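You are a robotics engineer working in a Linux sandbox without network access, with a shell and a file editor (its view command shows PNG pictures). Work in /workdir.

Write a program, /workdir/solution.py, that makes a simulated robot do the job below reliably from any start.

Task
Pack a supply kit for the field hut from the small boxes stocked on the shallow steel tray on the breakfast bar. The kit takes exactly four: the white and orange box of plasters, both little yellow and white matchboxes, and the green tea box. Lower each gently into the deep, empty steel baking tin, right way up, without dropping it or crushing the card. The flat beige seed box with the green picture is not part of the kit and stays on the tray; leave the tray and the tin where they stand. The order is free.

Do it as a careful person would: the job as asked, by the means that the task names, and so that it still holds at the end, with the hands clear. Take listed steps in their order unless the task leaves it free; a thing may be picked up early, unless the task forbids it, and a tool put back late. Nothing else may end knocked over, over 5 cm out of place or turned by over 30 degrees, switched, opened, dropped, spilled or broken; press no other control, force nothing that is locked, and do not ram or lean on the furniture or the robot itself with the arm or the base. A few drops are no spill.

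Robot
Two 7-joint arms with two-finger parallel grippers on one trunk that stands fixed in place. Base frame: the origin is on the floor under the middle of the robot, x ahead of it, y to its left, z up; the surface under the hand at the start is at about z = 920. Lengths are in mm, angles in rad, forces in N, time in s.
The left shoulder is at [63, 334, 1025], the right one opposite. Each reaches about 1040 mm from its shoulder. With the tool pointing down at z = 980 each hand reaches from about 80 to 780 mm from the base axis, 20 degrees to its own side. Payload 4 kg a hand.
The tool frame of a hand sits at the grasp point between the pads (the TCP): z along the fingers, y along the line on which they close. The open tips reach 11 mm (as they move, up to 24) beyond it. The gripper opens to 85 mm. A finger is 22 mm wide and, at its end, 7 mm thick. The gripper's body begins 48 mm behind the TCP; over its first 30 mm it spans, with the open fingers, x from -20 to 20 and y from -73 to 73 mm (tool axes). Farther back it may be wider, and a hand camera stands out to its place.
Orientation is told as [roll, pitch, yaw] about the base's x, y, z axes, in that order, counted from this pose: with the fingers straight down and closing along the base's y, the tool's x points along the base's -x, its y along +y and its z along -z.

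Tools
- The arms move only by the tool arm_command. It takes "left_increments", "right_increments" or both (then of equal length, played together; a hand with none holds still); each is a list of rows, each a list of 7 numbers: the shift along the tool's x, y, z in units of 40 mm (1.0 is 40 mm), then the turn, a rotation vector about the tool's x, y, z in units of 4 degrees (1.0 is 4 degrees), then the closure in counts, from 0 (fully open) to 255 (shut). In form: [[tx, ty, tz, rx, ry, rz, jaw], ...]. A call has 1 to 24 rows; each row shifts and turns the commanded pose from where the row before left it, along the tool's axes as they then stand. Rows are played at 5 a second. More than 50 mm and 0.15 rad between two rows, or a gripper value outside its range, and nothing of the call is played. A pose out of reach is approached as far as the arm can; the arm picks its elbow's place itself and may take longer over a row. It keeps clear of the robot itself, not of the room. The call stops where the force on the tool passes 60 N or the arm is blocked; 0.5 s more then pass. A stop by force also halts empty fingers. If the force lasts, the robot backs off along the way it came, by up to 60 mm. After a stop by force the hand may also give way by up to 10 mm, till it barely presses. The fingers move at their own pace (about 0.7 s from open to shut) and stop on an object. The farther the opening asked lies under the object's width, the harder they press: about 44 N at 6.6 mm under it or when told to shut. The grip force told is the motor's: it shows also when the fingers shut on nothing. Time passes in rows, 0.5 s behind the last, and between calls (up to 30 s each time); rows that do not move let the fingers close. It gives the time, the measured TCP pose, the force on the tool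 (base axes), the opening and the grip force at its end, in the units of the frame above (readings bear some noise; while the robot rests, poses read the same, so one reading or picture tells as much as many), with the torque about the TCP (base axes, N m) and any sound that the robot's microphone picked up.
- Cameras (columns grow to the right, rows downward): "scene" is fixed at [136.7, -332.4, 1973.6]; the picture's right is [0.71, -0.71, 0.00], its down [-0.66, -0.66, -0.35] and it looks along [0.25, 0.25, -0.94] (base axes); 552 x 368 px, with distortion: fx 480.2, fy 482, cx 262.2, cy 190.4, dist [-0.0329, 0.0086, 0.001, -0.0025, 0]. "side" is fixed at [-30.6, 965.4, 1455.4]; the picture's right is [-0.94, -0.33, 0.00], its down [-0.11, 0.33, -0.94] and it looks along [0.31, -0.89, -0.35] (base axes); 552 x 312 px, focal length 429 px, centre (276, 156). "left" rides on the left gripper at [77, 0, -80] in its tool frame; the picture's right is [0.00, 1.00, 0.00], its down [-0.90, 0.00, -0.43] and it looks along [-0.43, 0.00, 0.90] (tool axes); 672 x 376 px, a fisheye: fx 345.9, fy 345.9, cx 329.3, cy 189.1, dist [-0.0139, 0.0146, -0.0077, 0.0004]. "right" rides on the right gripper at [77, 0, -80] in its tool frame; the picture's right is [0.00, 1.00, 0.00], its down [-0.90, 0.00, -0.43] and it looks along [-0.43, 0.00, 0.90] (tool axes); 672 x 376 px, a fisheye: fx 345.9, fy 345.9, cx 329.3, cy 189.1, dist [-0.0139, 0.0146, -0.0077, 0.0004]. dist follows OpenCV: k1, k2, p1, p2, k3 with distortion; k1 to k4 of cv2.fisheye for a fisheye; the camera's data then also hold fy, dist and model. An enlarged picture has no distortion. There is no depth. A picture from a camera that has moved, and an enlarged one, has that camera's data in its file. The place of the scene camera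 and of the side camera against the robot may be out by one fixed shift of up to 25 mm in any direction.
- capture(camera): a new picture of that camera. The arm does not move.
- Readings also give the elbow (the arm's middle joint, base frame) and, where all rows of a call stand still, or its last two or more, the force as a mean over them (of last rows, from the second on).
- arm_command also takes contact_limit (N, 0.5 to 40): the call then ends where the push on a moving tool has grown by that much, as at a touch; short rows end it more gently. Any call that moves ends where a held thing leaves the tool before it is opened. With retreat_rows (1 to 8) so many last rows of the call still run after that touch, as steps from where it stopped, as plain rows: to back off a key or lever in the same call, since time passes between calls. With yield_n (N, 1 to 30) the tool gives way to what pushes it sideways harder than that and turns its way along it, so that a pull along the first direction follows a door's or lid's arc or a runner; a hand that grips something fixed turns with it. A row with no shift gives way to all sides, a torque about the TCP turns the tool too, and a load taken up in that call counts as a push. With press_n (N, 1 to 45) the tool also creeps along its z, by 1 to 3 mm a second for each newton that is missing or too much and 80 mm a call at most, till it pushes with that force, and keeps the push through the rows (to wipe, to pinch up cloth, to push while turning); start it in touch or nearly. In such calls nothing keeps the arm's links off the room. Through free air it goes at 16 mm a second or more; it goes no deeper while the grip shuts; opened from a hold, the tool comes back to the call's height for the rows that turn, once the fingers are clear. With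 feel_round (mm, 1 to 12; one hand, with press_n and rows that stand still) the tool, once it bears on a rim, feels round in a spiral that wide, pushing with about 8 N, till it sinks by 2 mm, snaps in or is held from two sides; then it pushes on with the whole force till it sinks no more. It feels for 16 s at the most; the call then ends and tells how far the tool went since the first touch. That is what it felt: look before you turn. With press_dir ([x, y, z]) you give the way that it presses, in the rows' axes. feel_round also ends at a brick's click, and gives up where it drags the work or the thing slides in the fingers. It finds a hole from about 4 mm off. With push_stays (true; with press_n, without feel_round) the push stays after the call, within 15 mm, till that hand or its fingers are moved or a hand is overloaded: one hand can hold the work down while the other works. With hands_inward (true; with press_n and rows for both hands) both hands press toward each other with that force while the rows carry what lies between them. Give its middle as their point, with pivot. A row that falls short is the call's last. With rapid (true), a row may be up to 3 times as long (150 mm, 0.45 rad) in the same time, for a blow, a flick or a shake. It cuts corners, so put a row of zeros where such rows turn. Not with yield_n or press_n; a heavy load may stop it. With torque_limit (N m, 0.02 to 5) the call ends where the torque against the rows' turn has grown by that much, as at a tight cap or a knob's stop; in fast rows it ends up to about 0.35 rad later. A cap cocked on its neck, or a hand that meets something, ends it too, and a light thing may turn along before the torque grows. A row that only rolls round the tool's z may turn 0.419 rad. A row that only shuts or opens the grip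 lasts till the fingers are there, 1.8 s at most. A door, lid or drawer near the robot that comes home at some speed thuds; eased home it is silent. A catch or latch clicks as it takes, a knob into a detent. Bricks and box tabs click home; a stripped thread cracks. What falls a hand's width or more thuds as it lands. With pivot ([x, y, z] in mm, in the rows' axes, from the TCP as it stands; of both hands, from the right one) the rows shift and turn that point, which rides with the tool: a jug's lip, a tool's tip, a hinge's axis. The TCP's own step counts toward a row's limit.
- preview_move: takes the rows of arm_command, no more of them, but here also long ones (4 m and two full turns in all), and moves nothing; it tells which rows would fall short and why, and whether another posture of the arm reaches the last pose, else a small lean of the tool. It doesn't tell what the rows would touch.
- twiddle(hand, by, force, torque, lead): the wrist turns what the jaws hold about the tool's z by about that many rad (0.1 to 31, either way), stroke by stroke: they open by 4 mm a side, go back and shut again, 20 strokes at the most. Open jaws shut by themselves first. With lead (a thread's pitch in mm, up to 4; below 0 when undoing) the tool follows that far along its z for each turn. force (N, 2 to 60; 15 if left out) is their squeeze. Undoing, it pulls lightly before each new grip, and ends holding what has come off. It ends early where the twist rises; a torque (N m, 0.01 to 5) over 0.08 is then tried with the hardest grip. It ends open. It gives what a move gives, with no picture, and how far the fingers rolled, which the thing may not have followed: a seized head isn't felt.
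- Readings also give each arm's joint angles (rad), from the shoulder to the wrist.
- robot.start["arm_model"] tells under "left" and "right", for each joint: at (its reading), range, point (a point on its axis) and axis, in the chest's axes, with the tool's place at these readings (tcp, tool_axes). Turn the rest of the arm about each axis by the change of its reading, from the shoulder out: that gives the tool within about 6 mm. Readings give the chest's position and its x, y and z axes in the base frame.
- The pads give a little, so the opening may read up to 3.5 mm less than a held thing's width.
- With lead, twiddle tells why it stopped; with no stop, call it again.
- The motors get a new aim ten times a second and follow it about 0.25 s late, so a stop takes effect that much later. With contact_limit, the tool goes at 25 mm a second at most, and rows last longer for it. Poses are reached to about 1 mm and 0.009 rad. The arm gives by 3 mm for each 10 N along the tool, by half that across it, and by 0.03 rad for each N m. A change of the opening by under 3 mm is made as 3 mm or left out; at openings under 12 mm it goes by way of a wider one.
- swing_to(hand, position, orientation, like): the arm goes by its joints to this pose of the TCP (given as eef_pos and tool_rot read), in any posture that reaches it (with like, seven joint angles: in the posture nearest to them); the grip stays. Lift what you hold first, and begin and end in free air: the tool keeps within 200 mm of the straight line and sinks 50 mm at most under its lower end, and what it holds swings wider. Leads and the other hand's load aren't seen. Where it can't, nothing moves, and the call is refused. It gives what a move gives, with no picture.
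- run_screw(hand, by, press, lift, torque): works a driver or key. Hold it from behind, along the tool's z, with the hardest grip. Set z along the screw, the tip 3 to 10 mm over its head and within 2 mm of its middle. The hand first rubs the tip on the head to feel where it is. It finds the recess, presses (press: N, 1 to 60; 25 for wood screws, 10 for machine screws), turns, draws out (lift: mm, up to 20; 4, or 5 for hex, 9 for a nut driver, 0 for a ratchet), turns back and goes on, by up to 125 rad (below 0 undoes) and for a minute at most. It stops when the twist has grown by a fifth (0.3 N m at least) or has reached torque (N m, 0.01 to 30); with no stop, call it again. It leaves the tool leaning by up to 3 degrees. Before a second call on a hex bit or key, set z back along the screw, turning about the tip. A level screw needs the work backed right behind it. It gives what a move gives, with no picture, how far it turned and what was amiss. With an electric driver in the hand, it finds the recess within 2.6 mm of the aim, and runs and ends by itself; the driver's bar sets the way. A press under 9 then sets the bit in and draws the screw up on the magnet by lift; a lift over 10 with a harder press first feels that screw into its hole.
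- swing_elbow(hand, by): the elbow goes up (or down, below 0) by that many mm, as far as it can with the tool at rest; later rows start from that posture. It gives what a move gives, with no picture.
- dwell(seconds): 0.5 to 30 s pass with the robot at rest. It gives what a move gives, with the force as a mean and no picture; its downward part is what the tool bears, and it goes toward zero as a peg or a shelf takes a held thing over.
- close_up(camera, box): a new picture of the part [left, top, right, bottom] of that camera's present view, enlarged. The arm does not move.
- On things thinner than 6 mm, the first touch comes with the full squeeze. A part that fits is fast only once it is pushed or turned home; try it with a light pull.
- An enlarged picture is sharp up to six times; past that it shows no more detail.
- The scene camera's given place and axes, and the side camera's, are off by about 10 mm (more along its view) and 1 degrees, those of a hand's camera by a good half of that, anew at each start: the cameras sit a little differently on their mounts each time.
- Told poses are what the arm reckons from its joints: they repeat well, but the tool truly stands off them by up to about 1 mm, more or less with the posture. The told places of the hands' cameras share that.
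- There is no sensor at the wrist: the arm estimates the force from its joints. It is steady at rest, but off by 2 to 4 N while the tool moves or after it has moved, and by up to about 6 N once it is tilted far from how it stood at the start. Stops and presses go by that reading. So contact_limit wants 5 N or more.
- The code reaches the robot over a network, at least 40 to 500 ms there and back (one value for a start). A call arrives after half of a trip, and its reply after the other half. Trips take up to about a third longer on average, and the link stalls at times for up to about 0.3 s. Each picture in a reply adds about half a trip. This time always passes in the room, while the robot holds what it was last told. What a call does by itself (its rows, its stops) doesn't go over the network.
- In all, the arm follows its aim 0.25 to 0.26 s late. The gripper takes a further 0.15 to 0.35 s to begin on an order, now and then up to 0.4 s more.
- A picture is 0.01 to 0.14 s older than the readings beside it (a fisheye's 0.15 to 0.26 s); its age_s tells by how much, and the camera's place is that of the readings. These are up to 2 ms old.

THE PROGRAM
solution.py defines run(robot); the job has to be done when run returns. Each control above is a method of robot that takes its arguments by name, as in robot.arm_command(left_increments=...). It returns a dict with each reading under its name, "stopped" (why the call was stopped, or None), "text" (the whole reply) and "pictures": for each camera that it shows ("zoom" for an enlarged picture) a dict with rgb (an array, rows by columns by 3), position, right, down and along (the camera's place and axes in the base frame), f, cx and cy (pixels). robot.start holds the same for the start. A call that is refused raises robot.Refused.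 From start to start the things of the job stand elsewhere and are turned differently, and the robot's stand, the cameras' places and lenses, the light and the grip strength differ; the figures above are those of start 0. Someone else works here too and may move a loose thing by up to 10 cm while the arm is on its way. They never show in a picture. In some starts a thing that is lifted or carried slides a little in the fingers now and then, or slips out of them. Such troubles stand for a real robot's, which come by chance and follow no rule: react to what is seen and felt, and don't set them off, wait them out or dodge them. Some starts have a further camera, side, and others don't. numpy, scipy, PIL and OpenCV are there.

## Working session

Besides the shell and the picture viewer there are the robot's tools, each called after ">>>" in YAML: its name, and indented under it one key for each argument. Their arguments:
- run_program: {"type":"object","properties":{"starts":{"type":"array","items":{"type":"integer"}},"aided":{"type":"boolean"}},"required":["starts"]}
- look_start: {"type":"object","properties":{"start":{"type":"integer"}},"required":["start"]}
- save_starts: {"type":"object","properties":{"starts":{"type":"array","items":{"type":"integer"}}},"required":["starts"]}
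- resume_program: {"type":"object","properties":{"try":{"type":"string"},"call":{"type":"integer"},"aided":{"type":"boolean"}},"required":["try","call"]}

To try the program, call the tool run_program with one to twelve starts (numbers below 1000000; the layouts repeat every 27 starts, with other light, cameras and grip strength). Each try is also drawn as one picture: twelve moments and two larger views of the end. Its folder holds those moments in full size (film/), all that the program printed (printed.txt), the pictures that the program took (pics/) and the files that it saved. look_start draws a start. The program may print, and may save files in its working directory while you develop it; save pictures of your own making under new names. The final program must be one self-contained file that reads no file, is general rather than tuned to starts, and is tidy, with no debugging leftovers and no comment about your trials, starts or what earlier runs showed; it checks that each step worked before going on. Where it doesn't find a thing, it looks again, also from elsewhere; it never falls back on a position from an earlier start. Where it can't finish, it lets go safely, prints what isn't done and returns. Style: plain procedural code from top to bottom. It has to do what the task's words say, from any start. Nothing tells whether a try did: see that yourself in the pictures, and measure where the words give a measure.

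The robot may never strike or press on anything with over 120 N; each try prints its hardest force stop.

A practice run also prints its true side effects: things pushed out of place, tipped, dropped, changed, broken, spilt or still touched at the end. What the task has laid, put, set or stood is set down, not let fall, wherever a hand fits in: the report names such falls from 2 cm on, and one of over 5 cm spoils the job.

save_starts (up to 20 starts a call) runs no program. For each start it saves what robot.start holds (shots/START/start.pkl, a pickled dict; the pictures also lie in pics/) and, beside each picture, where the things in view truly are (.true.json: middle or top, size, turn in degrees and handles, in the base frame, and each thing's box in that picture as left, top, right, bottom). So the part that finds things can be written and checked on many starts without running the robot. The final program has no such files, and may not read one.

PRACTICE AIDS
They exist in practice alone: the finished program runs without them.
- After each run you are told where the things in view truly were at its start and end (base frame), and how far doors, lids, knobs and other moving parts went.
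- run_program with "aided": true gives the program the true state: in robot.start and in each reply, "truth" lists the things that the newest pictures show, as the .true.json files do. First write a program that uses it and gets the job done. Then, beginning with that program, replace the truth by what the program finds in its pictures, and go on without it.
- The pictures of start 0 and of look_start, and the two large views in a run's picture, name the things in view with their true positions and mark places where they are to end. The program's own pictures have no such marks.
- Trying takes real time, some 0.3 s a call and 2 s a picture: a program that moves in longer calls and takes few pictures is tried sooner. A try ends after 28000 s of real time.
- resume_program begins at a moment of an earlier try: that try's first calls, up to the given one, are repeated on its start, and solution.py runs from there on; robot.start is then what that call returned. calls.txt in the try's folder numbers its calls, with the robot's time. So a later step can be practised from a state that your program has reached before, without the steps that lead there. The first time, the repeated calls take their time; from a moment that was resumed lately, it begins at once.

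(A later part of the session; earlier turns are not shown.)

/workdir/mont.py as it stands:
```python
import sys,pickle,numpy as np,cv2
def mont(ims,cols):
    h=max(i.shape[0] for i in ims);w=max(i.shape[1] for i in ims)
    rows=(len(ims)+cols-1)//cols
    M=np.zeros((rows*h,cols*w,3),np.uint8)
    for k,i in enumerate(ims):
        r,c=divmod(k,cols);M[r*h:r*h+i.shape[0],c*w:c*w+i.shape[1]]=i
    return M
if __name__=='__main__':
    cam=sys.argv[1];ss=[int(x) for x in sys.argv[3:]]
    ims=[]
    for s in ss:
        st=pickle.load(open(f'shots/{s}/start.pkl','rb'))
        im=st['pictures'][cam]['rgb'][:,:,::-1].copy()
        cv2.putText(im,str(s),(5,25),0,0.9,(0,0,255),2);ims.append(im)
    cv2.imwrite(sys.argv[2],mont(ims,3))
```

View /workdir/v/m1.png

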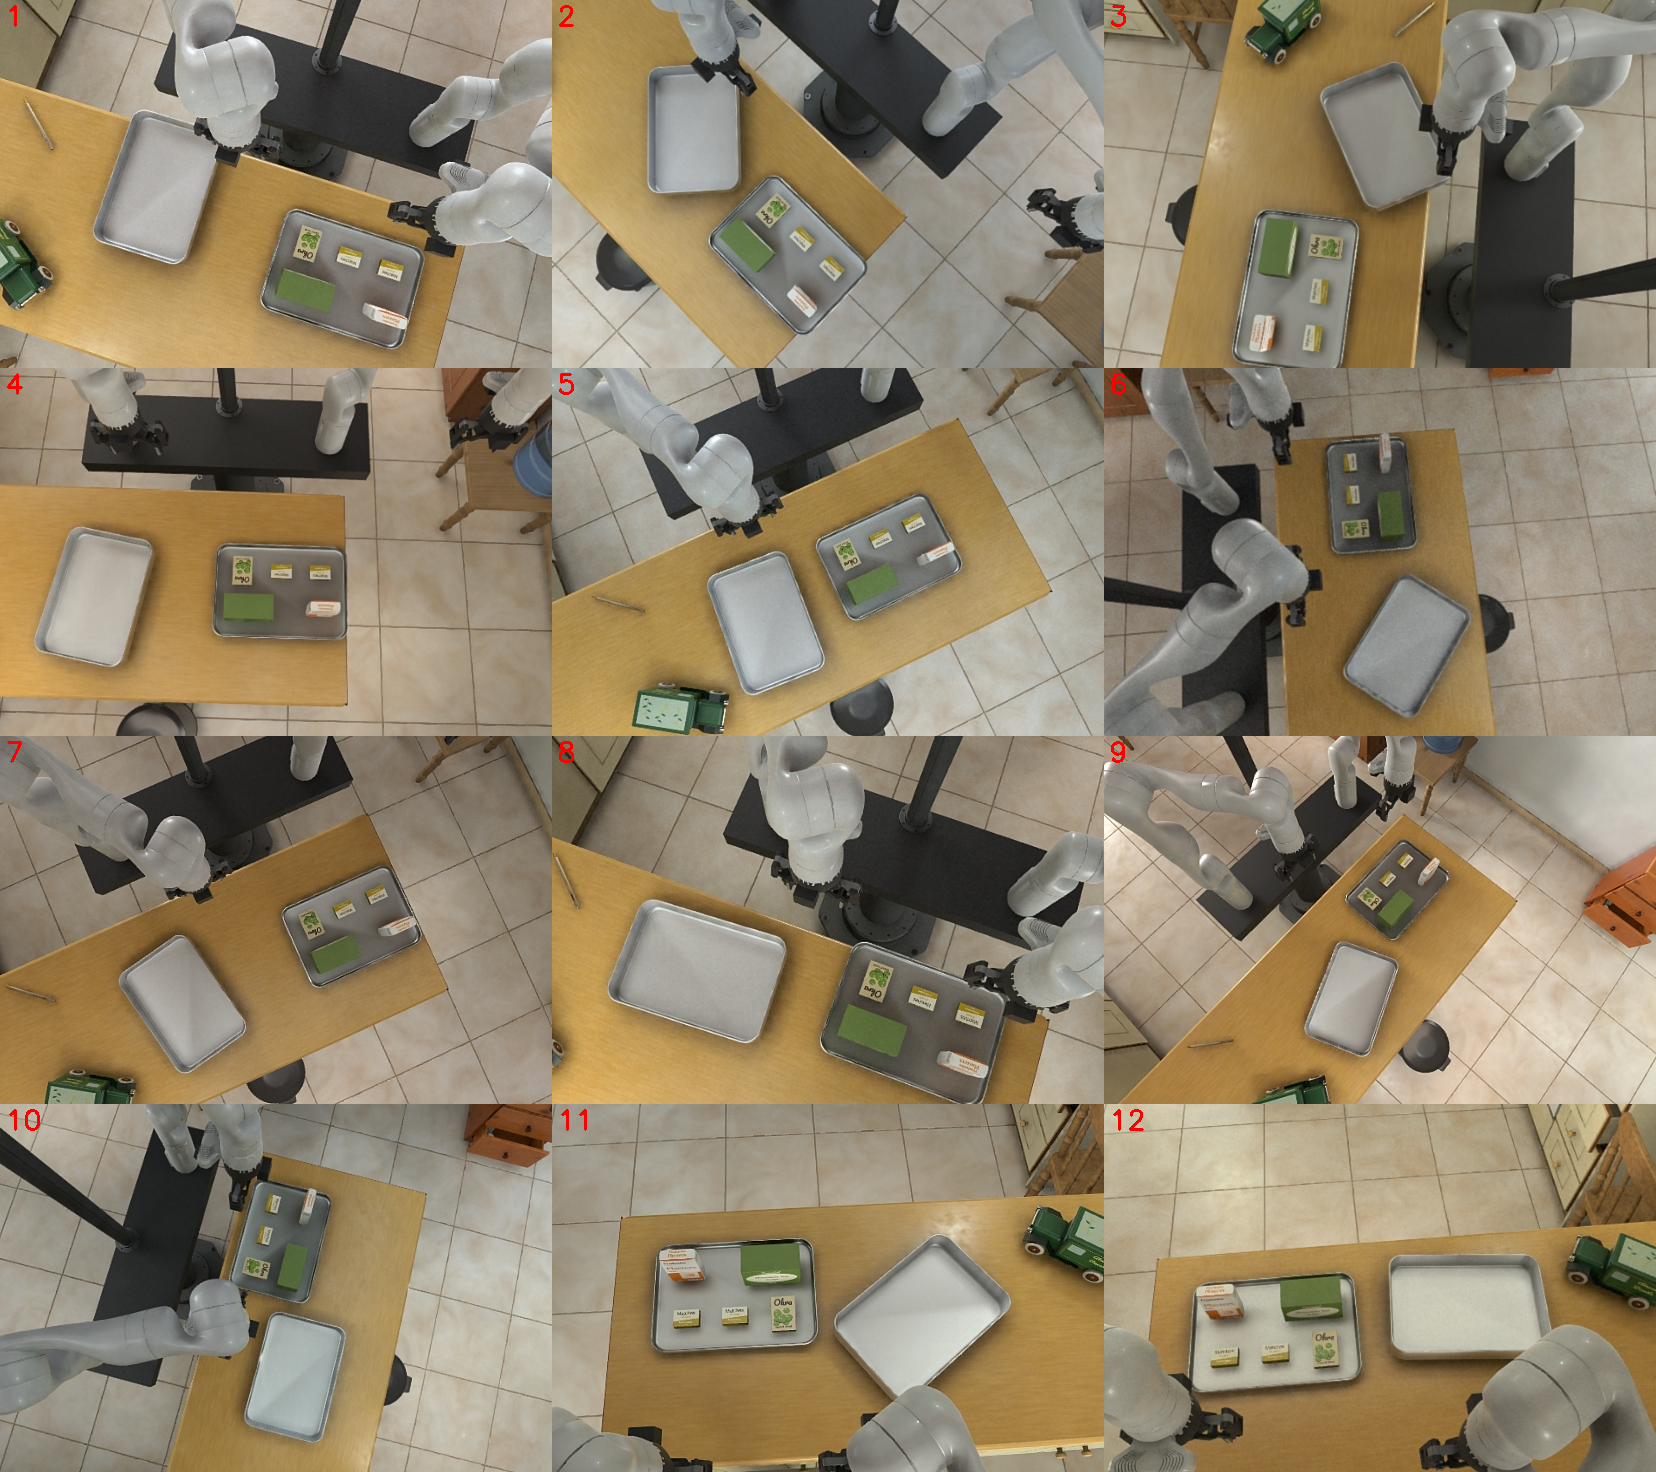

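View /workdir/v/m2.png

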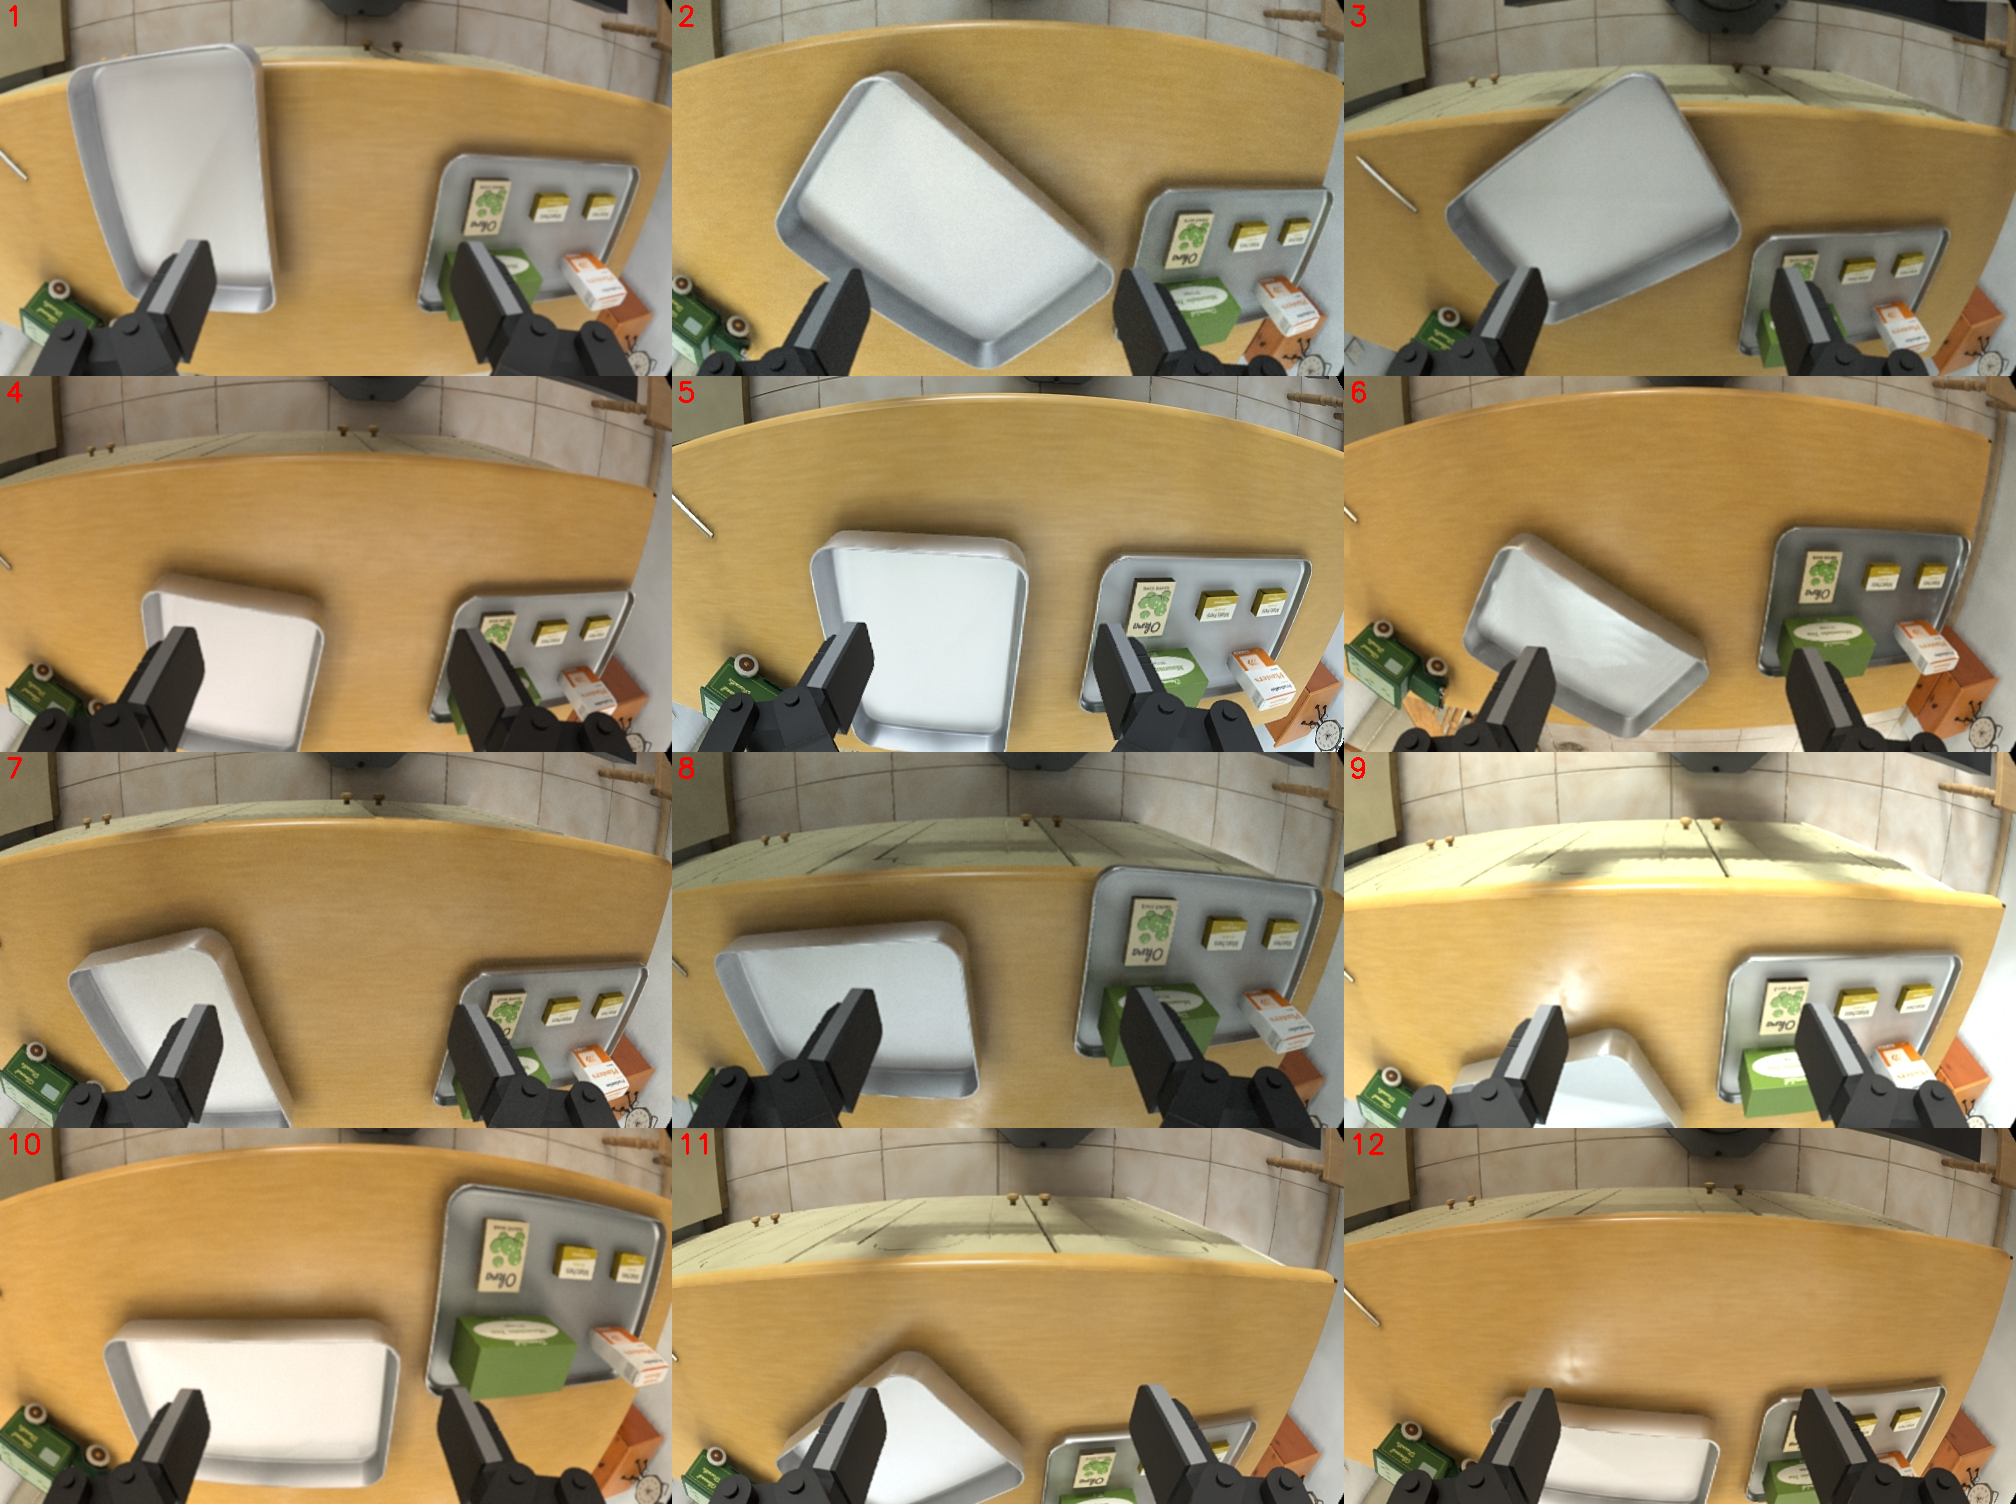

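```bash
cd /workdir; python3 mont.py scene v/m1.png 13 14 15 16 17 18 19 20 21 22 23 24 25 26 27;  python3 - <<'E'
import pickle,numpy as np
from scipy.spatial.transform import Rotation as R
np.set_printoptions(precision=3,suppress=True,linewidth=200)
for s in range(40):
    st=pickle.load(open(f'shots/{s}/start.pkl','rb'))
    p=st['pictures']['right'];T=R.from_euler('xyz',st['right_tool_rot']).as_matrix()@np.diag([-1,1,-1])
    q=st['pictures']['scene']
    print(s,list(st['pictures']),p['rgb'].shape,p['f'],p.get('model'),T.T@(p['position']-st['right_eef_pos']),T.T@p['along'],'|',q['position'],q['f'],q['rgb'].shape,q.get('model'))
E
```

```text
0 ['scene', 'right', 'left', 'side'] (376, 672, 3) 345.9 fisheye [ 76.8    -0.139 -80.5  ] [-0.43  -0.     0.903] | [ 136.7 -332.4 1973.6] 480.2 (368, 552, 3) radial
1 ['scene', 'right', 'left', 'side'] (376, 672, 3) 345.9 fisheye [ 76.9  -0.1 -80.6] [-0.43  -0.001  0.903] | [ 505.7  -13.1 1958.3] 428.0 (368, 552, 3) radial
2 ['scene', 'right', 'left', 'side'] (376, 672, 3) 345.9 fisheye [ 76.8     0.361 -80.499] [-0.43   0.     0.903] | [ 598.1  348.8 2056.8] 447.1 (368, 552, 3) radial
3 ['scene', 'right', 'left', 'side'] (376, 672, 3) 345.9 fisheye [ 76.7  -0.1 -80.6] [-0.429 -0.001  0.903] | [ 404.6  157.2 2092.3] 503.8 (368, 552, 3) radial
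4 ['scene', 'right', 'left', 'side'] (376, 672, 3) 345.9 fisheye [ 76.681  -0.3   -80.523] [-0.431 -0.001  0.902] | [ 790.   110.4 2078.5] 457.5 (368, 552, 3) radial
5 ['scene', 'right', 'left', 'side'] (376, 672, 3) 345.9 fisheye [ 76.6  -0.1 -80.5] [-0.43  -0.001  0.903] | [ 652.6 -150.6 2054.2] 413.8 (368, 552, 3) radial
6 ['scene', 'right', 'left', 'side'] (376, 672, 3) 345.9 fisheye [ 77.1  -0.2 -80.5] [-0.43   0.     0.903] | [ 494.8 -131.7 2001.8] 383.4 (368, 552, 3) radial
7 ['scene', 'right', 'left', 'side'] (376, 672, 3) 345.9 fisheye [ 77.     -0.054 -80.4  ] [-0.43   0.     0.903] | [ 550.3  -43.3 2106.5] 414.7 (368, 552, 3) radial
8 ['scene', 'right', 'left', 'side'] (376, 672, 3) 345.9 fisheye [ 76.9  -0.2 -80.4] [-0.432 -0.     0.902] | [ 607.7  -25.1 1966.8] 503.8 (368, 552, 3) radial
9 ['scene', 'right', 'left', 'side'] (376, 672, 3) 345.9 fisheye [ 77.12    0.1   -80.477] [-0.43  -0.001  0.903] | [ 746.4 -326.6 1977.9] 310.2 (368, 552, 3) radial
10 ['scene', 'right', 'left', 'side'] (376, 672, 3) 345.9 fisheye [ 77.3   0.  -80.7] [-0.43   0.     0.903] | [ 477.5 -187.9 1975.7] 358.4 (368, 552, 3) radial
11 ['scene', 'right', 'left', 'side'] (376, 672, 3) 345.9 fisheye [ 76.739   0.2   -80.354] [-0.431 -0.001  0.903] | [ 302.5  -71.6 1928.6] 503.8 (368, 552, 3) radial
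12 ['scene', 'right', 'left', 'side'] (376, 672, 3) 345.9 fisheye [ 76.8   0.3 -80.4] [-0.429  0.001  0.903] | [ 238.    -5.3 1900.7] 503.8 (368, 552, 3) radial
13 ['scene', 'right', 'left', 'side'] (376, 672, 3) 345.9 fisheye [ 76.899  -0.454 -81.   ] [-0.432 -0.     0.902] | [ 587.2  122.5 2117.6] 494.5 (368, 552, 3) radial
14 ['scene', 'right', 'left', 'side'] (376, 672, 3) 345.9 fisheye [ 77.1   0.  -80.8] [-0.431  0.     0.902] | [ 456.8 -288.6 2031.8] 462.7 (368, 552, 3) radial
15 ['scene', 'right', 'left', 'side'] (376, 672, 3) 345.9 fisheye [ 77.1     0.146 -80.1  ] [-0.432 -0.001  0.902] | [ 464.1 -290.5 1971.4] 368.9 (368, 552, 3) radial
16 ['scene', 'right', 'left', 'side'] (376, 672, 3) 345.9 fisheye [ 76.8     0.046 -80.2  ] [-0.431  0.001  0.902] | [ 452.8 -335.  1973.8] 322.4 (368, 552, 3) radial
17 ['scene', 'right', 'left', 'side'] (376, 672, 3) 345.9 fisheye [ 76.7    -0.261 -80.4  ] [-0.429  0.001  0.903] | [ 725.7  152.3 2054.7] 436.5 (368, 552, 3) radial
18 ['scene', 'right', 'left', 'side'] (376, 672, 3) 345.9 fisheye [ 76.8   0.1 -80.5] [-0.431 -0.002  0.902] | [ 678.8 -325.3 2071.9] 339.4 (368, 552, 3) radial
19 ['scene', 'right', 'left', 'side'] (376, 672, 3) 345.9 fisheye [ 74.2   0.2 -75.3] [-0.43   0.001  0.903] | [ 322.9 -145.9 2086. ] 428.1 (368, 552, 3) radial
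20 ['scene', 'right', 'left', 'side'] (376, 672, 3) 345.9 fisheye [ 76.84    0.346 -80.654] [-0.429 -0.002  0.903] | [ 505.9 -163.7 1949.5] 358.8 (368, 552, 3) radial
21 ['scene', 'right', 'left', 'side'] (376, 672, 3) 345.9 fisheye [ 76.7  -0.1 -80.6] [-0.431  0.001  0.902] | [ 501.3  103.8 2074.1] 296.6 (368, 552, 3) radial
22 ['scene', 'right', 'left', 'side'] (376, 672, 3) 345.9 fisheye [ 76.9   0.3 -80.4] [-0.432 -0.001  0.902] | [ 672.6    6.1 2035.7] 376.8 (368, 552, 3) radial
23 ['scene', 'right', 'left', 'side'] (376, 672, 3) 345.9 fisheye [ 77.039   0.361 -80.454] [-0.431  0.     0.903] | [ 588.3 -335.3 1944.4] 323.5 (368, 552, 3) radial
24 ['scene', 'right', 'left', 'side'] (376, 672, 3) 345.9 fisheye [ 77.2     0.154 -80.6  ] [-0.43  -0.001  0.903] | [ 692.8  105.  1998.5] 414.2 (368, 552, 3) radial
25 ['scene', 'right', 'left', 'side'] (376, 672, 3) 345.9 fisheye [ 76.9  -0.3 -80.7] [-0.43   0.001  0.903] | [ 751.9  233.4 2085.2] 435.8 (368, 552, 3) radial
26 ['scene', 'right', 'left', 'side'] (376, 672, 3) 345.9 fisheye [ 77.   -0.3 -80.3] [-0.431 -0.001  0.902] | [ 528.8  -81.7 2126.7] 503.8 (368, 552, 3) radial
27 ['scene', 'right', 'left', 'side'] (376, 672, 3) 345.9 fisheye [ 77.    0.  -80.4] [-0.429  0.001  0.903] | [ 108.6 -130.4 1980.2] 503.8 (368, 552, 3) radial
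28 ['scene', 'right', 'left', 'side'] (376, 672, 3) 345.9 fisheye [ 76.9    -0.261 -80.5  ] [-0.431  0.001  0.902] | [  35.4  174.4 2002.5] 503.8 (368, 552, 3) radial
29 ['scene', 'right', 'left', 'side'] (376, 672, 3) 345.9 fisheye [ 76.958   0.107 -80.631] [-0.43   0.001  0.903] | [ 258.   237.  1893.1] 498.7 (368, 552, 3) radial
30 ['scene', 'right', 'left', 'side'] (376, 672, 3) 345.9 fisheye [ 76.4   0.1 -78.9] [-0.431  0.001  0.902] | [ 686.8  154.5 2058.5] 423.7 (368, 552, 3) radial
31 ['scene', 'right', 'left', 'side'] (376, 672, 3) 345.9 fisheye [ 77.1  -0.2 -80.5] [-0.43  -0.001  0.903] | [ 663.1   55.1 2102.4] 396.5 (368, 552, 3) radial
32 ['scene', 'right', 'left', 'side'] (376, 672, 3) 345.9 fisheye [ 76.7  -0.1 -80.7] [-0.429 -0.001  0.903] | [ 170.6  183.5 2010.5] 495.5 (368, 552, 3) radial
33 ['scene', 'right', 'left', 'side'] (376, 672, 3) 345.9 fisheye [ 76.9   0.  -80.5] [-0.43  -0.     0.903] | [ 708.2   88.5 1988.8] 503.8 (368, 552, 3) radial
34 ['scene', 'right', 'left', 'side'] (376, 672, 3) 345.9 fisheye [ 77.    0.1 -80.9] [-0.431  0.001  0.902] | [ 714.2  161.8 2093.8] 425.9 (368, 552, 3) radial
35 ['scene', 'right', 'left', 'side'] (376, 672, 3) 345.9 fisheye [ 76.8     0.261 -80.4  ] [-0.43  -0.001  0.903] | [ 617.5 -378.8 2295. ] 441.3 (368, 552, 3) radial
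36 ['scene', 'right', 'left', 'side'] (376, 672, 3) 345.9 fisheye [ 76.9   0.  -80.4] [-0.431 -0.     0.903] | [ 695.8   16.7 2143.4] 367.6 (368, 552, 3) radial
37 ['scene', 'right', 'left', 'side'] (376, 672, 3) 345.9 fisheye [ 76.7   0.2 -80.6] [-0.43   0.     0.903] | [ 671.1 -410.8 2269.9] 446.0 (368, 552, 3) radial
38 ['scene', 'right', 'left', 'side'] (376, 672, 3) 345.9 fisheye [ 76.8   0.1 -80.6] [-0.43  -0.001  0.903] | [ 269.5 -124.2 1919.8] 503.8 (368, 552, 3) radial
39 ['scene', 'right', 'left', 'side'] (376, 672, 3) 345.9 fisheye [ 76.639   0.    -80.353] [-0.431 -0.001  0.902] | [ 693.7   71.9 2098.3] 487.1 (368, 552, 3) radial
```

View /workdir/v/m1.png

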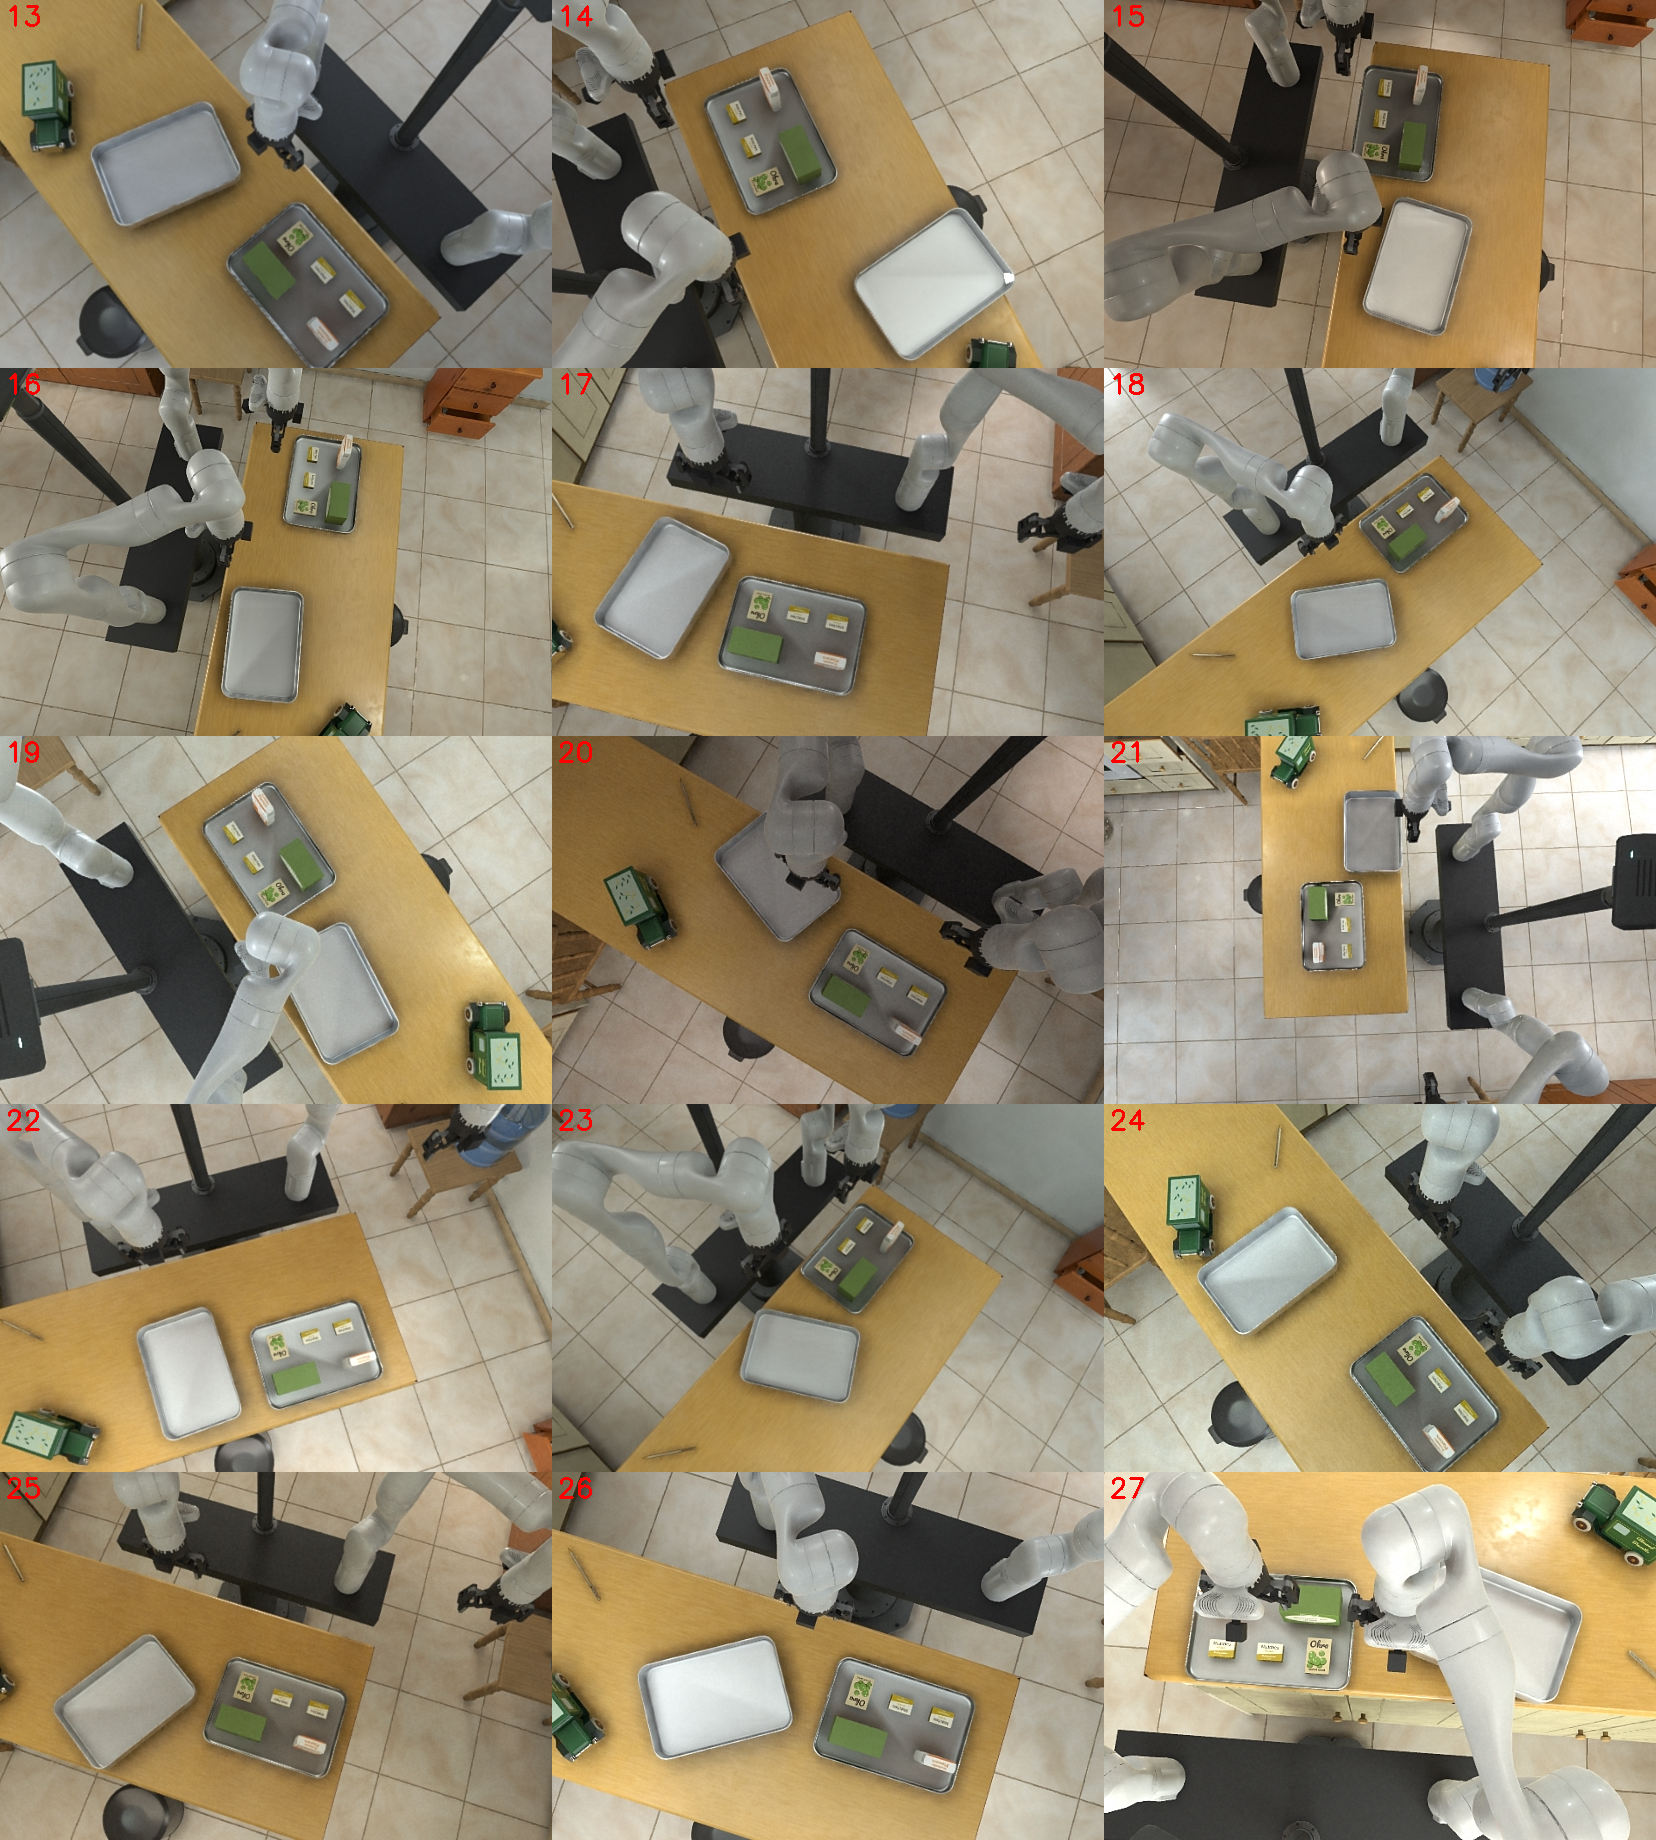

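```bash
cd /workdir; cat > solution.py <<'E'
import numpy as np, time, pickle
from scipy.spatial.transform import Rotation as Rot
FLIP=np.diag([-1.,1,-1])
S={}
def pose(h):
    r=S['r'];return np.array(r[h+'_eef_pos']),Rot.from_euler('xyz',r[h+'_tool_rot']).as_matrix()@FLIP
def ori(yaw,lean=0):
    return Rot.from_euler('z',yaw,degrees=True).as_matrix()@FLIP@Rot.from_euler('y',lean,degrees=True).as_matrix()
def rows(p0,R0,p1,R1,jaw,step=35):
    rv=Rot.from_matrix(R0.T@R1).as_rotvec()
    n=int(max(1,np.ceil(np.linalg.norm(p1-p0)/step),np.ceil(np.linalg.norm(rv)/0.13)))
    out=[];R=R0
    for i in range(n):
        out.append([*(R.T@(p1-p0)/n/40),*(np.degrees(rv)/n/4),jaw]);R=R@Rot.from_rotvec(rv/n).as_matrix()
    return [[float(v) for v in r] for r in out]
def show(tag,h,t):
    r=S['r'];print(tag,'t=%.1f'%(time.time()-t),r['clock'],r['stopped'],r[h+'_eef_pos'],r[h+'_tool_rot'],r[h+'_contact_force'],r[h+'_gripper_width'],r[h+'_grasp_force'],r[h+'_joint angles'],list(r.get('pictures',{})))
def move(h,p,R,jaw,step=35,**k):
    rs=rows(*pose(h),np.array(p,float),R,jaw,step)
    for i in range(0,len(rs),24):
        t=time.time();S['r']=S['robot'].arm_command(**{h+'_increments':rs[i:i+24]},**k);show('move %s'%p,h,t)
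def grip(h,jaw):
    t=time.time();S['r']=S['robot'].arm_command(**{h+'_increments':[[0,0,0,0,0,0,jaw]]});show('grip %s'%jaw,h,t)
def run(robot):
    S['robot']=robot;S['r']=robot.start
    print(robot.start['truth'])
    t=time.time();S['r']=robot.swing_to(hand='left',position=[300,590,1200],orientation=[0,0,1.57]);show('swing','left',t);print(S['r']['text'])
    r=robot.preview_move(right_increments=rows(*pose('right'),np.array([900,0,1000.]),ori(-90),0,200));print({k:v for k,v in r.items()})
    r=robot.preview_move(right_increments=rows(*pose('right'),np.array([436,0,1100.]),ori(-90),0,200));print({k:v for k,v in r.items()})
    move('right',[436,0,1150],ori(-90),0);print(S['r']['text'])
    t=time.time();r=robot.capture(camera='right');print(time.time()-t,{k:v for k,v in r.items() if k!='pictures'})
    t=time.time();r=robot.close_up(camera='right',box=[200,100,500,300]);print(time.time()-t,r['text'],{k:(v if k!='rgb' else v.shape) for k,v in r['pictures']['zoom'].items()})
    t=time.time();r=robot.close_up(camera='scene',box=[100,60,300,260]);print(time.time()-t,r['text'],{k:(v if k!='rgb' else v.shape) for k,v in r['pictures']['zoom'].items()})
    t=time.time();r=robot.close_up(camera='side',box=[150,0,350,200]);print(time.time()-t,r['text'],{k:(v if k!='rgb' else v.shape) for k,v in r['pictures']['zoom'].items()})
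    for j in (30,75,147,177,0): grip('right',j)
    move('right',[436,0,1040],ori(-90),0)
    move('right',[436,0,980],ori(-90),0,contact_limit=6)
    grip('right',60);grip('right',81)
    move('right',[436,0,1060],ori(-90),81)
    move('right',[416,-379,1060],ori(-90),81)
    move('right',[416,-379,995],ori(-90),81)
    move('right',[416,-379,965],ori(-90),81,step=3,contact_limit=5);print(S['r']['text'])
    grip('right',30)
    move('right',[416,-379,1150],ori(-90),30)
E
```

```text
(no output)
```

>>> run_program:
  starts: [0]
  aided: true

```text
start 0: the program ran to its end; ended at 33 s after 23 calls; force stops 0; side effects: none; picture: runs/003_start0/film.png
truly, at the start (base frame, mm): box of plasters middle [436.0, 180.0, 976.0], turned -90.0 degrees; baking tin middle [416.0, -379.0, 945.0], turned -108.0 degrees; matches box middle [336.0, 180.0, 932.0], turned -90.0 degrees; matches box middle [336.0, 80.0, 932.0], turned -90.0 degrees; mountain tea box middle [436.0, 0.0, 959.0], turned -90.0 degrees; coffee tray middle [386.0, 80.0, 930.0], turned -90.0 degrees; okra seed box middle [336.0, -20.0, 930.0], turned -90.0 degrees
truly, at the end (base frame, mm): box of plasters middle [436.0, 180.0, 976.0], turned -90.0 degrees; baking tin middle [416.0, -379.0, 945.0], turned -108.0 degrees; matches box middle [336.0, 180.0, 932.0], turned -90.0 degrees; matches box middle [336.0, 80.0, 932.0], turned -90.0 degrees; mountain tea box middle [459.0, 49.0, 959.0], turned -91.0 degrees; biscuit tin lid middle [655.0, -685.0, 1021.0], turned to -0.0 degrees (shut 0.0, open 110.0); van-shaped biscuit tin middle [674.0, -657.0, 977.0], turned -123.0 degrees; front van wheels middle [712.0, -598.0, 941.0], turned to -0.0 degrees (shut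 0.0, open 360.0); ballpoint pen middle [349.0, -732.0, 924.0], turned -130.0 degrees; okra seed box middle [336.0, -20.0, 930.0], turned -90.0 degrees
truly, parts that move: front van wheels turns from 0 (shut) to 360 (open) degrees: -0 at the start, -0 to -0 on the way, -0 at the end; biscuit tin lid turns from 0 (shut) to 110 (open) degrees: -0 at the start, -0 to -0 on the way, -0 at the end; rear van wheels turns from 0 (shut) to 360 (open) degrees: -0 at the start, -0 to -0 on the way, -0 at the end
=2.9 15.4 None [436.4, -0.2, 1040.7] [0.0, -0.002, -1.571] [0.2, 1.4, -0.2] 84.8 0.2 [0.382, 0.538, -0.595, 1.244, 0.295, 1.445, 0.623] []
move [436, 0, 980] t=5.8 17.9 stopped in row 2 (right hand): the force on the tool changed by as much as was asked; the commanded pose now lies on the row's line, as far along as the tool got [435.8, 0.6, 1004.2] [0.002, 0.0, -1.571] [1.1, 0.4, 0.7] 85.2 0.1 [0.38, 0.557, -0.586, 1.335, 0.307, 1.339, 0.606] []
grip 60 t=3.9 19.3 None [437.0, 1.3, 1009.2] [0.016, 0.002, -1.572] [0.5, -0.3, 7.4] 65.5 2.3 [0.382, 0.546, -0.585, 1.333, 0.311, 1.337, 0.602] []
grip 81 t=3.2 20.5 None [437.8, 1.4, 1010.6] [0.021, 0.005, -1.571] [1.8, -0.2, 9.7] 58.3 2.8 [0.38, 0.543, -0.586, 1.335, 0.312, 1.333, 0.602] []
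move [436, 0, 1060] t=2.5 21.5 None [435.2, -1.2, 1054.4] [-0.016, 0.0, -1.571] [0.9, 0.9, -1.7] 57.6 0.0 [0.382, 0.534, -0.593, 1.203, 0.278, 1.494, 0.637] []
move [416, -379, 1060] t=6.1 25.1 None [417.5, -377.5, 1060.0] [-0.007, -0.005, -1.571] [0.5, 1.2, -0.5] 57.6 0.0 [-0.485, 0.159, -0.417, 1.656, 0.07, 1.347, 1.628] []
move [416, -379, 995] t=3.5 27.1 None [416.1, -379.4, 995.3] [0.0, 0.002, -1.571] [-0.3, 0.1, 0.9] 57.6 0.1 [-0.482, 0.204, -0.407, 1.82, 0.087, 1.133, 1.616] []
move [416, -379, 965] t=4.7 29.9 None [415.7, -380.0, 964.1] [0.0, 0.002, -1.571] [-0.3, -0.6, 0.7] 57.6 0.0 [-0.471, 0.243, -0.401, 1.887, 0.108, 1.033, 1.597] []
clock: 29.9
left_eef_pos: [299.5, 590.2, 1200.2]
left_tool_rot: [0.001, 0.002, 1.567]
left_contact_force: [-0.7, -0.1, 0.0]
left_torque: [-0.01, -0.07, -0.12]
left_gripper_width: 85.2
left_grasp_force: 0.1
left_joint angles: [-0.272, 0.115, 0.668, 1.262, -0.073, 1.791, 2.496]
left_elbow: [109.0, 351.1, 1442.0]
right_eef_pos: [415.7, -380.0, 964.1]
right_tool_rot: [0.0, 0.002, -1.571]
right_contact_force: [-0.3, -0.6, 0.7]
right_torque: [0.09, -0.01, 0.15]
right_gripper_width: 57.6
right_grasp_force: 0.0
right_joint angles: [-0.471, 0.243, -0.401, 1.887, 0.108, 1.033, 1.597]
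right_elbow: [145.0, -380.0, 1434.2]
right joints allow a turn about the tool's z of: [4.887, -2.618]
chest position: [-0.3, 0.0, 1025.0]
chest axes: [[1.0, 0.0, 0.0], [0.0, 1.0, 0.0], [0.0, 0.0, 1.0]]
grip 30 t=1.7 31.1 None [415.6, -380.0, 965.3] [0.0, 0.002, -1.571] [0.4, -0.4, -0.9] 75.6 0.0 [-0.473, 0.241, -0.401, 1.885, 0.106, 1.037, 1.599] []
move [416, -379, 1150] t=3.3 33.0 None [415.8, -378.4, 1149.4] [0.002, 0.002, -1.571] [1.2, 0.7, -0.5] 75.6 0.0 [-0.476, 0.126, -0.394, 1.403, 0.047, 1.621, 1.658] []
```

```bash
cd /workdir; ls runs/003_start0 runs/003_start0/pics | head -60; head -c 7500 runs/003_start0/printed.txt | tail -c +1300 | grep -v -E "^(left_|chest|right_(torque|elbow|grasp|gripper|contact))"; cut -c1-150 runs/003_start0/calls.txt
```

```text
runs/003_start0:
calls.txt
film
film.png
pics
printed.txt
solution.py

runs/003_start0/pics:
000_left.json
000_left.png
000_right.json
000_right.png
000_scene.json
000_scene.png
000_side.json
000_side.png
006_right.json
006_right.png
007_zoom.json
007_zoom.png
008_zoom.json
008_zoom.png
009_zoom.json
009_zoom.png
 -0.16]
right_eef_pos: [407.0, -213.7, 1161.0]
right_tool_rot: [0.002, 0.0, 0.0]
right_joint angles: [-0.445, 0.237, -1.011, 1.332, 0.201, 1.679, 2.611]
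{'stopped': None, 'text': 'right hand would fall short: row 7, 8, 9, 10, 11, 12, 13 (row 7: joint 4, 6 at its end (1 is at the shoulder); short by 12.0 mm and 0.035 rad; no clear posture reaches the last pose from here)', 'right hand would fall short': 'row 7, 8, 9, 10, 11, 12, 13 (row 7: joint 4, 6 at its end (1 is at the shoulder); short by 12.0 mm and 0.035 rad; no clear posture reaches the last pose from here)', 'truth': [{'name': 'box of plasters', 'centre': [436.0, 180.0, 976.0], 'size': [72.0, 26.0, 105.0], 'yaw': -90.0, 'tilt': 0, 'foot_top_z': [924.0, 1029.0]}, {'name': 'baking tin', 'centre': [416.0, -379.0, 945.0], 'size': [320.0, 220.0, 50.0], 'yaw': -108.0, 'tilt': 0, 'foot_top_z': [920.0, 970.0]}, {'name': 'matches box', 'centre': [336.0, 180.0, 932.0], 'size': [53.0, 36.0, 16.0], 'yaw': -90.0, 'tilt': 0, 'foot_top_z': [924.0, 940.0]}, {'name': 'matches box', 'centre': [336.0, 80.0, 932.0], 'size': [53.0, 36.0, 16.0], 'yaw': -90.0, 'tilt': 0, 'foot_top_z': [924.0, 940.0]}, {'name': 'mountain tea box', 'centre': [436.0, 0.0, 959.0], 'size': [120.0, 60.0, 70.0], 'yaw': -90.0, 'tilt': 0, 'foot_top_z': [924.0, 994.0]}, {'name': 'okra seed box', 'centre': [336.0, -20.0, 930.0], 'size': [50.0, 75.0, 12.0], 'yaw': -90.0, 'tilt': 0, 'foot_top_z': [924.0, 936.0]}, {'name': 'coffee tray', 'centre': [386.0, 80.0, 930.0], 'size': [340.0, 240.0, 20.0], 'yaw': -90.0, 'tilt': 0, 'foot_top_z': [920.0, 940.0]}], 'pictures': {}}
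{'stopped': None, 'text': 'every row is in reach', 'every row is in reach': '', 'truth': [{'name': 'box of plasters', 'centre': [436.0, 180.0, 976.0], 'size': [72.0, 26.0, 105.0], 'yaw': -90.0, 'tilt': 0, 'foot_top_z': [924.0, 1029.0]}, {'name': 'baking tin', 'centre': [416.0, -379.0, 945.0], 'size': [320.0, 220.0, 50.0], 'yaw': -108.0, 'tilt': 0, 'foot_top_z': [920.0, 970.0]}, {'name': 'matches box', 'centre': [336.0, 180.0, 932.0], 'size': [53.0, 36.0, 16.0], 'yaw': -90.0, 'tilt': 0, 'foot_top_z': [924.0, 940.0]}, {'name': 'matches box', 'centre': [336.0, 80.0, 932.0], 'size': [53.0, 36.0, 16.0], 'yaw': -90.0, 'tilt': 0, 'foot_top_z': [924.0, 940.0]}, {'name': 'mountain tea box', 'centre': [436.0, 0.0, 959.0], 'size': [120.0, 60.0, 70.0], 'yaw': -90.0, 'tilt': 0, 'foot_top_z': [924.0, 994.0]}, {'name': 'okra seed box', 'centre': [336.0, -20.0, 930.0], 'size': [50.0, 75.0, 12.0], 'yaw': -90.0, 'tilt': 0, 'foot_top_z': [924.0, 936.0]}, {'name': 'coffee tray', 'centre': [386.0, 80.0, 930.0], 'size': [340.0, 240.0, 20.0], 'yaw': -90.0, 'tilt': 0, 'foot_top_z': [920.0, 940.0]}], 'pictures': {}}
move [436, 0, 1150] t=5.5 6.9 None [435.9, 0.2, 1148.7] [0.0, -0.002, -1.572] [1.3, 0.9, -0.1] 85.2 0.1 [0.443, 0.532, -0.602, 0.892, 0.3, 1.787, 0.658] []
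clock: 6.9
right_eef_pos: [435.9, 0.2, 1148.7]
right_tool_rot: [0.0, -0.002, -1.572]
right_joint angles: [0.443, 0.532, -0.602, 0.892, 0.3, 1.787, 0.658]
right joints allow a turn about the tool's z of: [4.014, -2.618]
1.5412840843200684 {'stopped': None, 'text': 'taken', 'taken': '', 'truth': [{'name': 'box of plasters', 'centre': [436.0, 180.0, 976.0], 'size': [72.0, 26.0, 105.0], 'yaw': -90.0, 'tilt': 0, 'foot_top_z': [924.0, 1029.0]}, {'name': 'baking tin', 'centre': [416.0, -379.0, 945.0], 'size': [320.0, 220.0, 50.0], 'yaw': -108.0, 'tilt': 0, 'foot_top_z': [920.0, 970.0]}, {'name': 'matches box', 'centre': [336.0, 180.0, 932.0], 'size': [53.0, 36.0, 16.0], 'yaw': -90.0, 'tilt': 0, 'foot_top_z': [924.0, 940.0]}, {'name': 'matches box', 'centre': [336.0, 80.0, 932.0], 'size': [53.0, 36.0, 16.0], 'yaw': -90.0, 'tilt': 0, 'foot_top_z': [924.0, 940.0]}, {'name': 'mountain tea box', 'centre': [436.0, 0.0, 959.0], 'size': [120.0, 60.0, 70.0], 'yaw': -90.0, 'tilt': 0, 'foot_top_z': [924.0, 994.0]}, {'name': 'okra seed box', 'centre': [336.0, -20.0, 930.0], 'size': [50.0, 75.0, 12.0], 'yaw': -90.0, 'tilt': 0, 'foot_top_z': [924.0, 936.0]}, {'name': 'coffee tray', 'centre': [386.0, 80.0, 930.0], 'size': [340.0, 240.0, 20.0], 'yaw': -90.0, 'tilt': 0, 'foot_top_z': [920.0, 940.0]}]}
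0.9896063804626465 2.00 times; it has an f, cx and cy of its own {'position': array([ 436.1,   77.1, 1229.3]), 'right': array([ 1.e+00, -0.e+00, -2.e-04]), 'down': array([ 1.000e-04, -9.022e-01,  4.313e-01]), 'along': array([-2.000e-04, -4.313e-01, -9.022e-01]), 'f': 692.5, 'cx': 282.6, 'cy': 309.5, 'age_s': 0.191, 'rgb': (672, 672, 3)}
0.6374123096466064 1.86 times; it has an f, cx and cy of its own {'position': array([ 136.7, -332.4, 1973.6]), 'right': array([ 0.7055, -0.7087,  0.    ]), 'down': array([-0.6632, -0.6602, -0.3527]), 'along': array([ 0.25  ,  0.2488, -0.9357]), 'f': 893.7, 'cx': 391.9, 'cy': 242.9, 'age_s': 0.013, 'rgb': (372, 552, 3)}
0.779987096786499 1.56 times; it has an f, cx and cy of its own {'position': array([ -30.6,  965.4, 1455.4]), 'right': array([-0.9437, -0.3309,  0.    ]), 'down': array([-0.1145,  0.3264, -0.9383]), 'along': array([ 0.3105, -0.8854, -0.3459]), 'f': 668.6, 'cx': 316.6, 'cy': 243.4, 'age_s': 0.039, 'rgb': (312, 552, 3)}
grip 30 t=1.8 8.8 None [435.8, -0.1, 1149.0] [0.0, -0.002, -1.571] [1.2, 0.9, -0.2] 75.1
1 3.2 s swing_to
2 3.3 s preview_move
3 3.4 s preview_move
4 6.9 s arm_command
5 7.0 s capture
6 7.2 s close_up
7 7.4 s close_up
8 7.5 s close_up
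9 8.8 s arm_command
10 10.1 s arm_command
11 11.3 s arm_command
12 12.6 s arm_command
13 14.0 s arm_command
14 15.4 s arm_command
15 17.9 s arm_command
16 19.3 s arm_command
17 20.5 s arm_command
18 21.5 s arm_command
19 25.1 s arm_command
20 27.1 s arm_command
21 29.9 s arm_command
22 31.1 s arm_command
23 33.0 s arm_command
```

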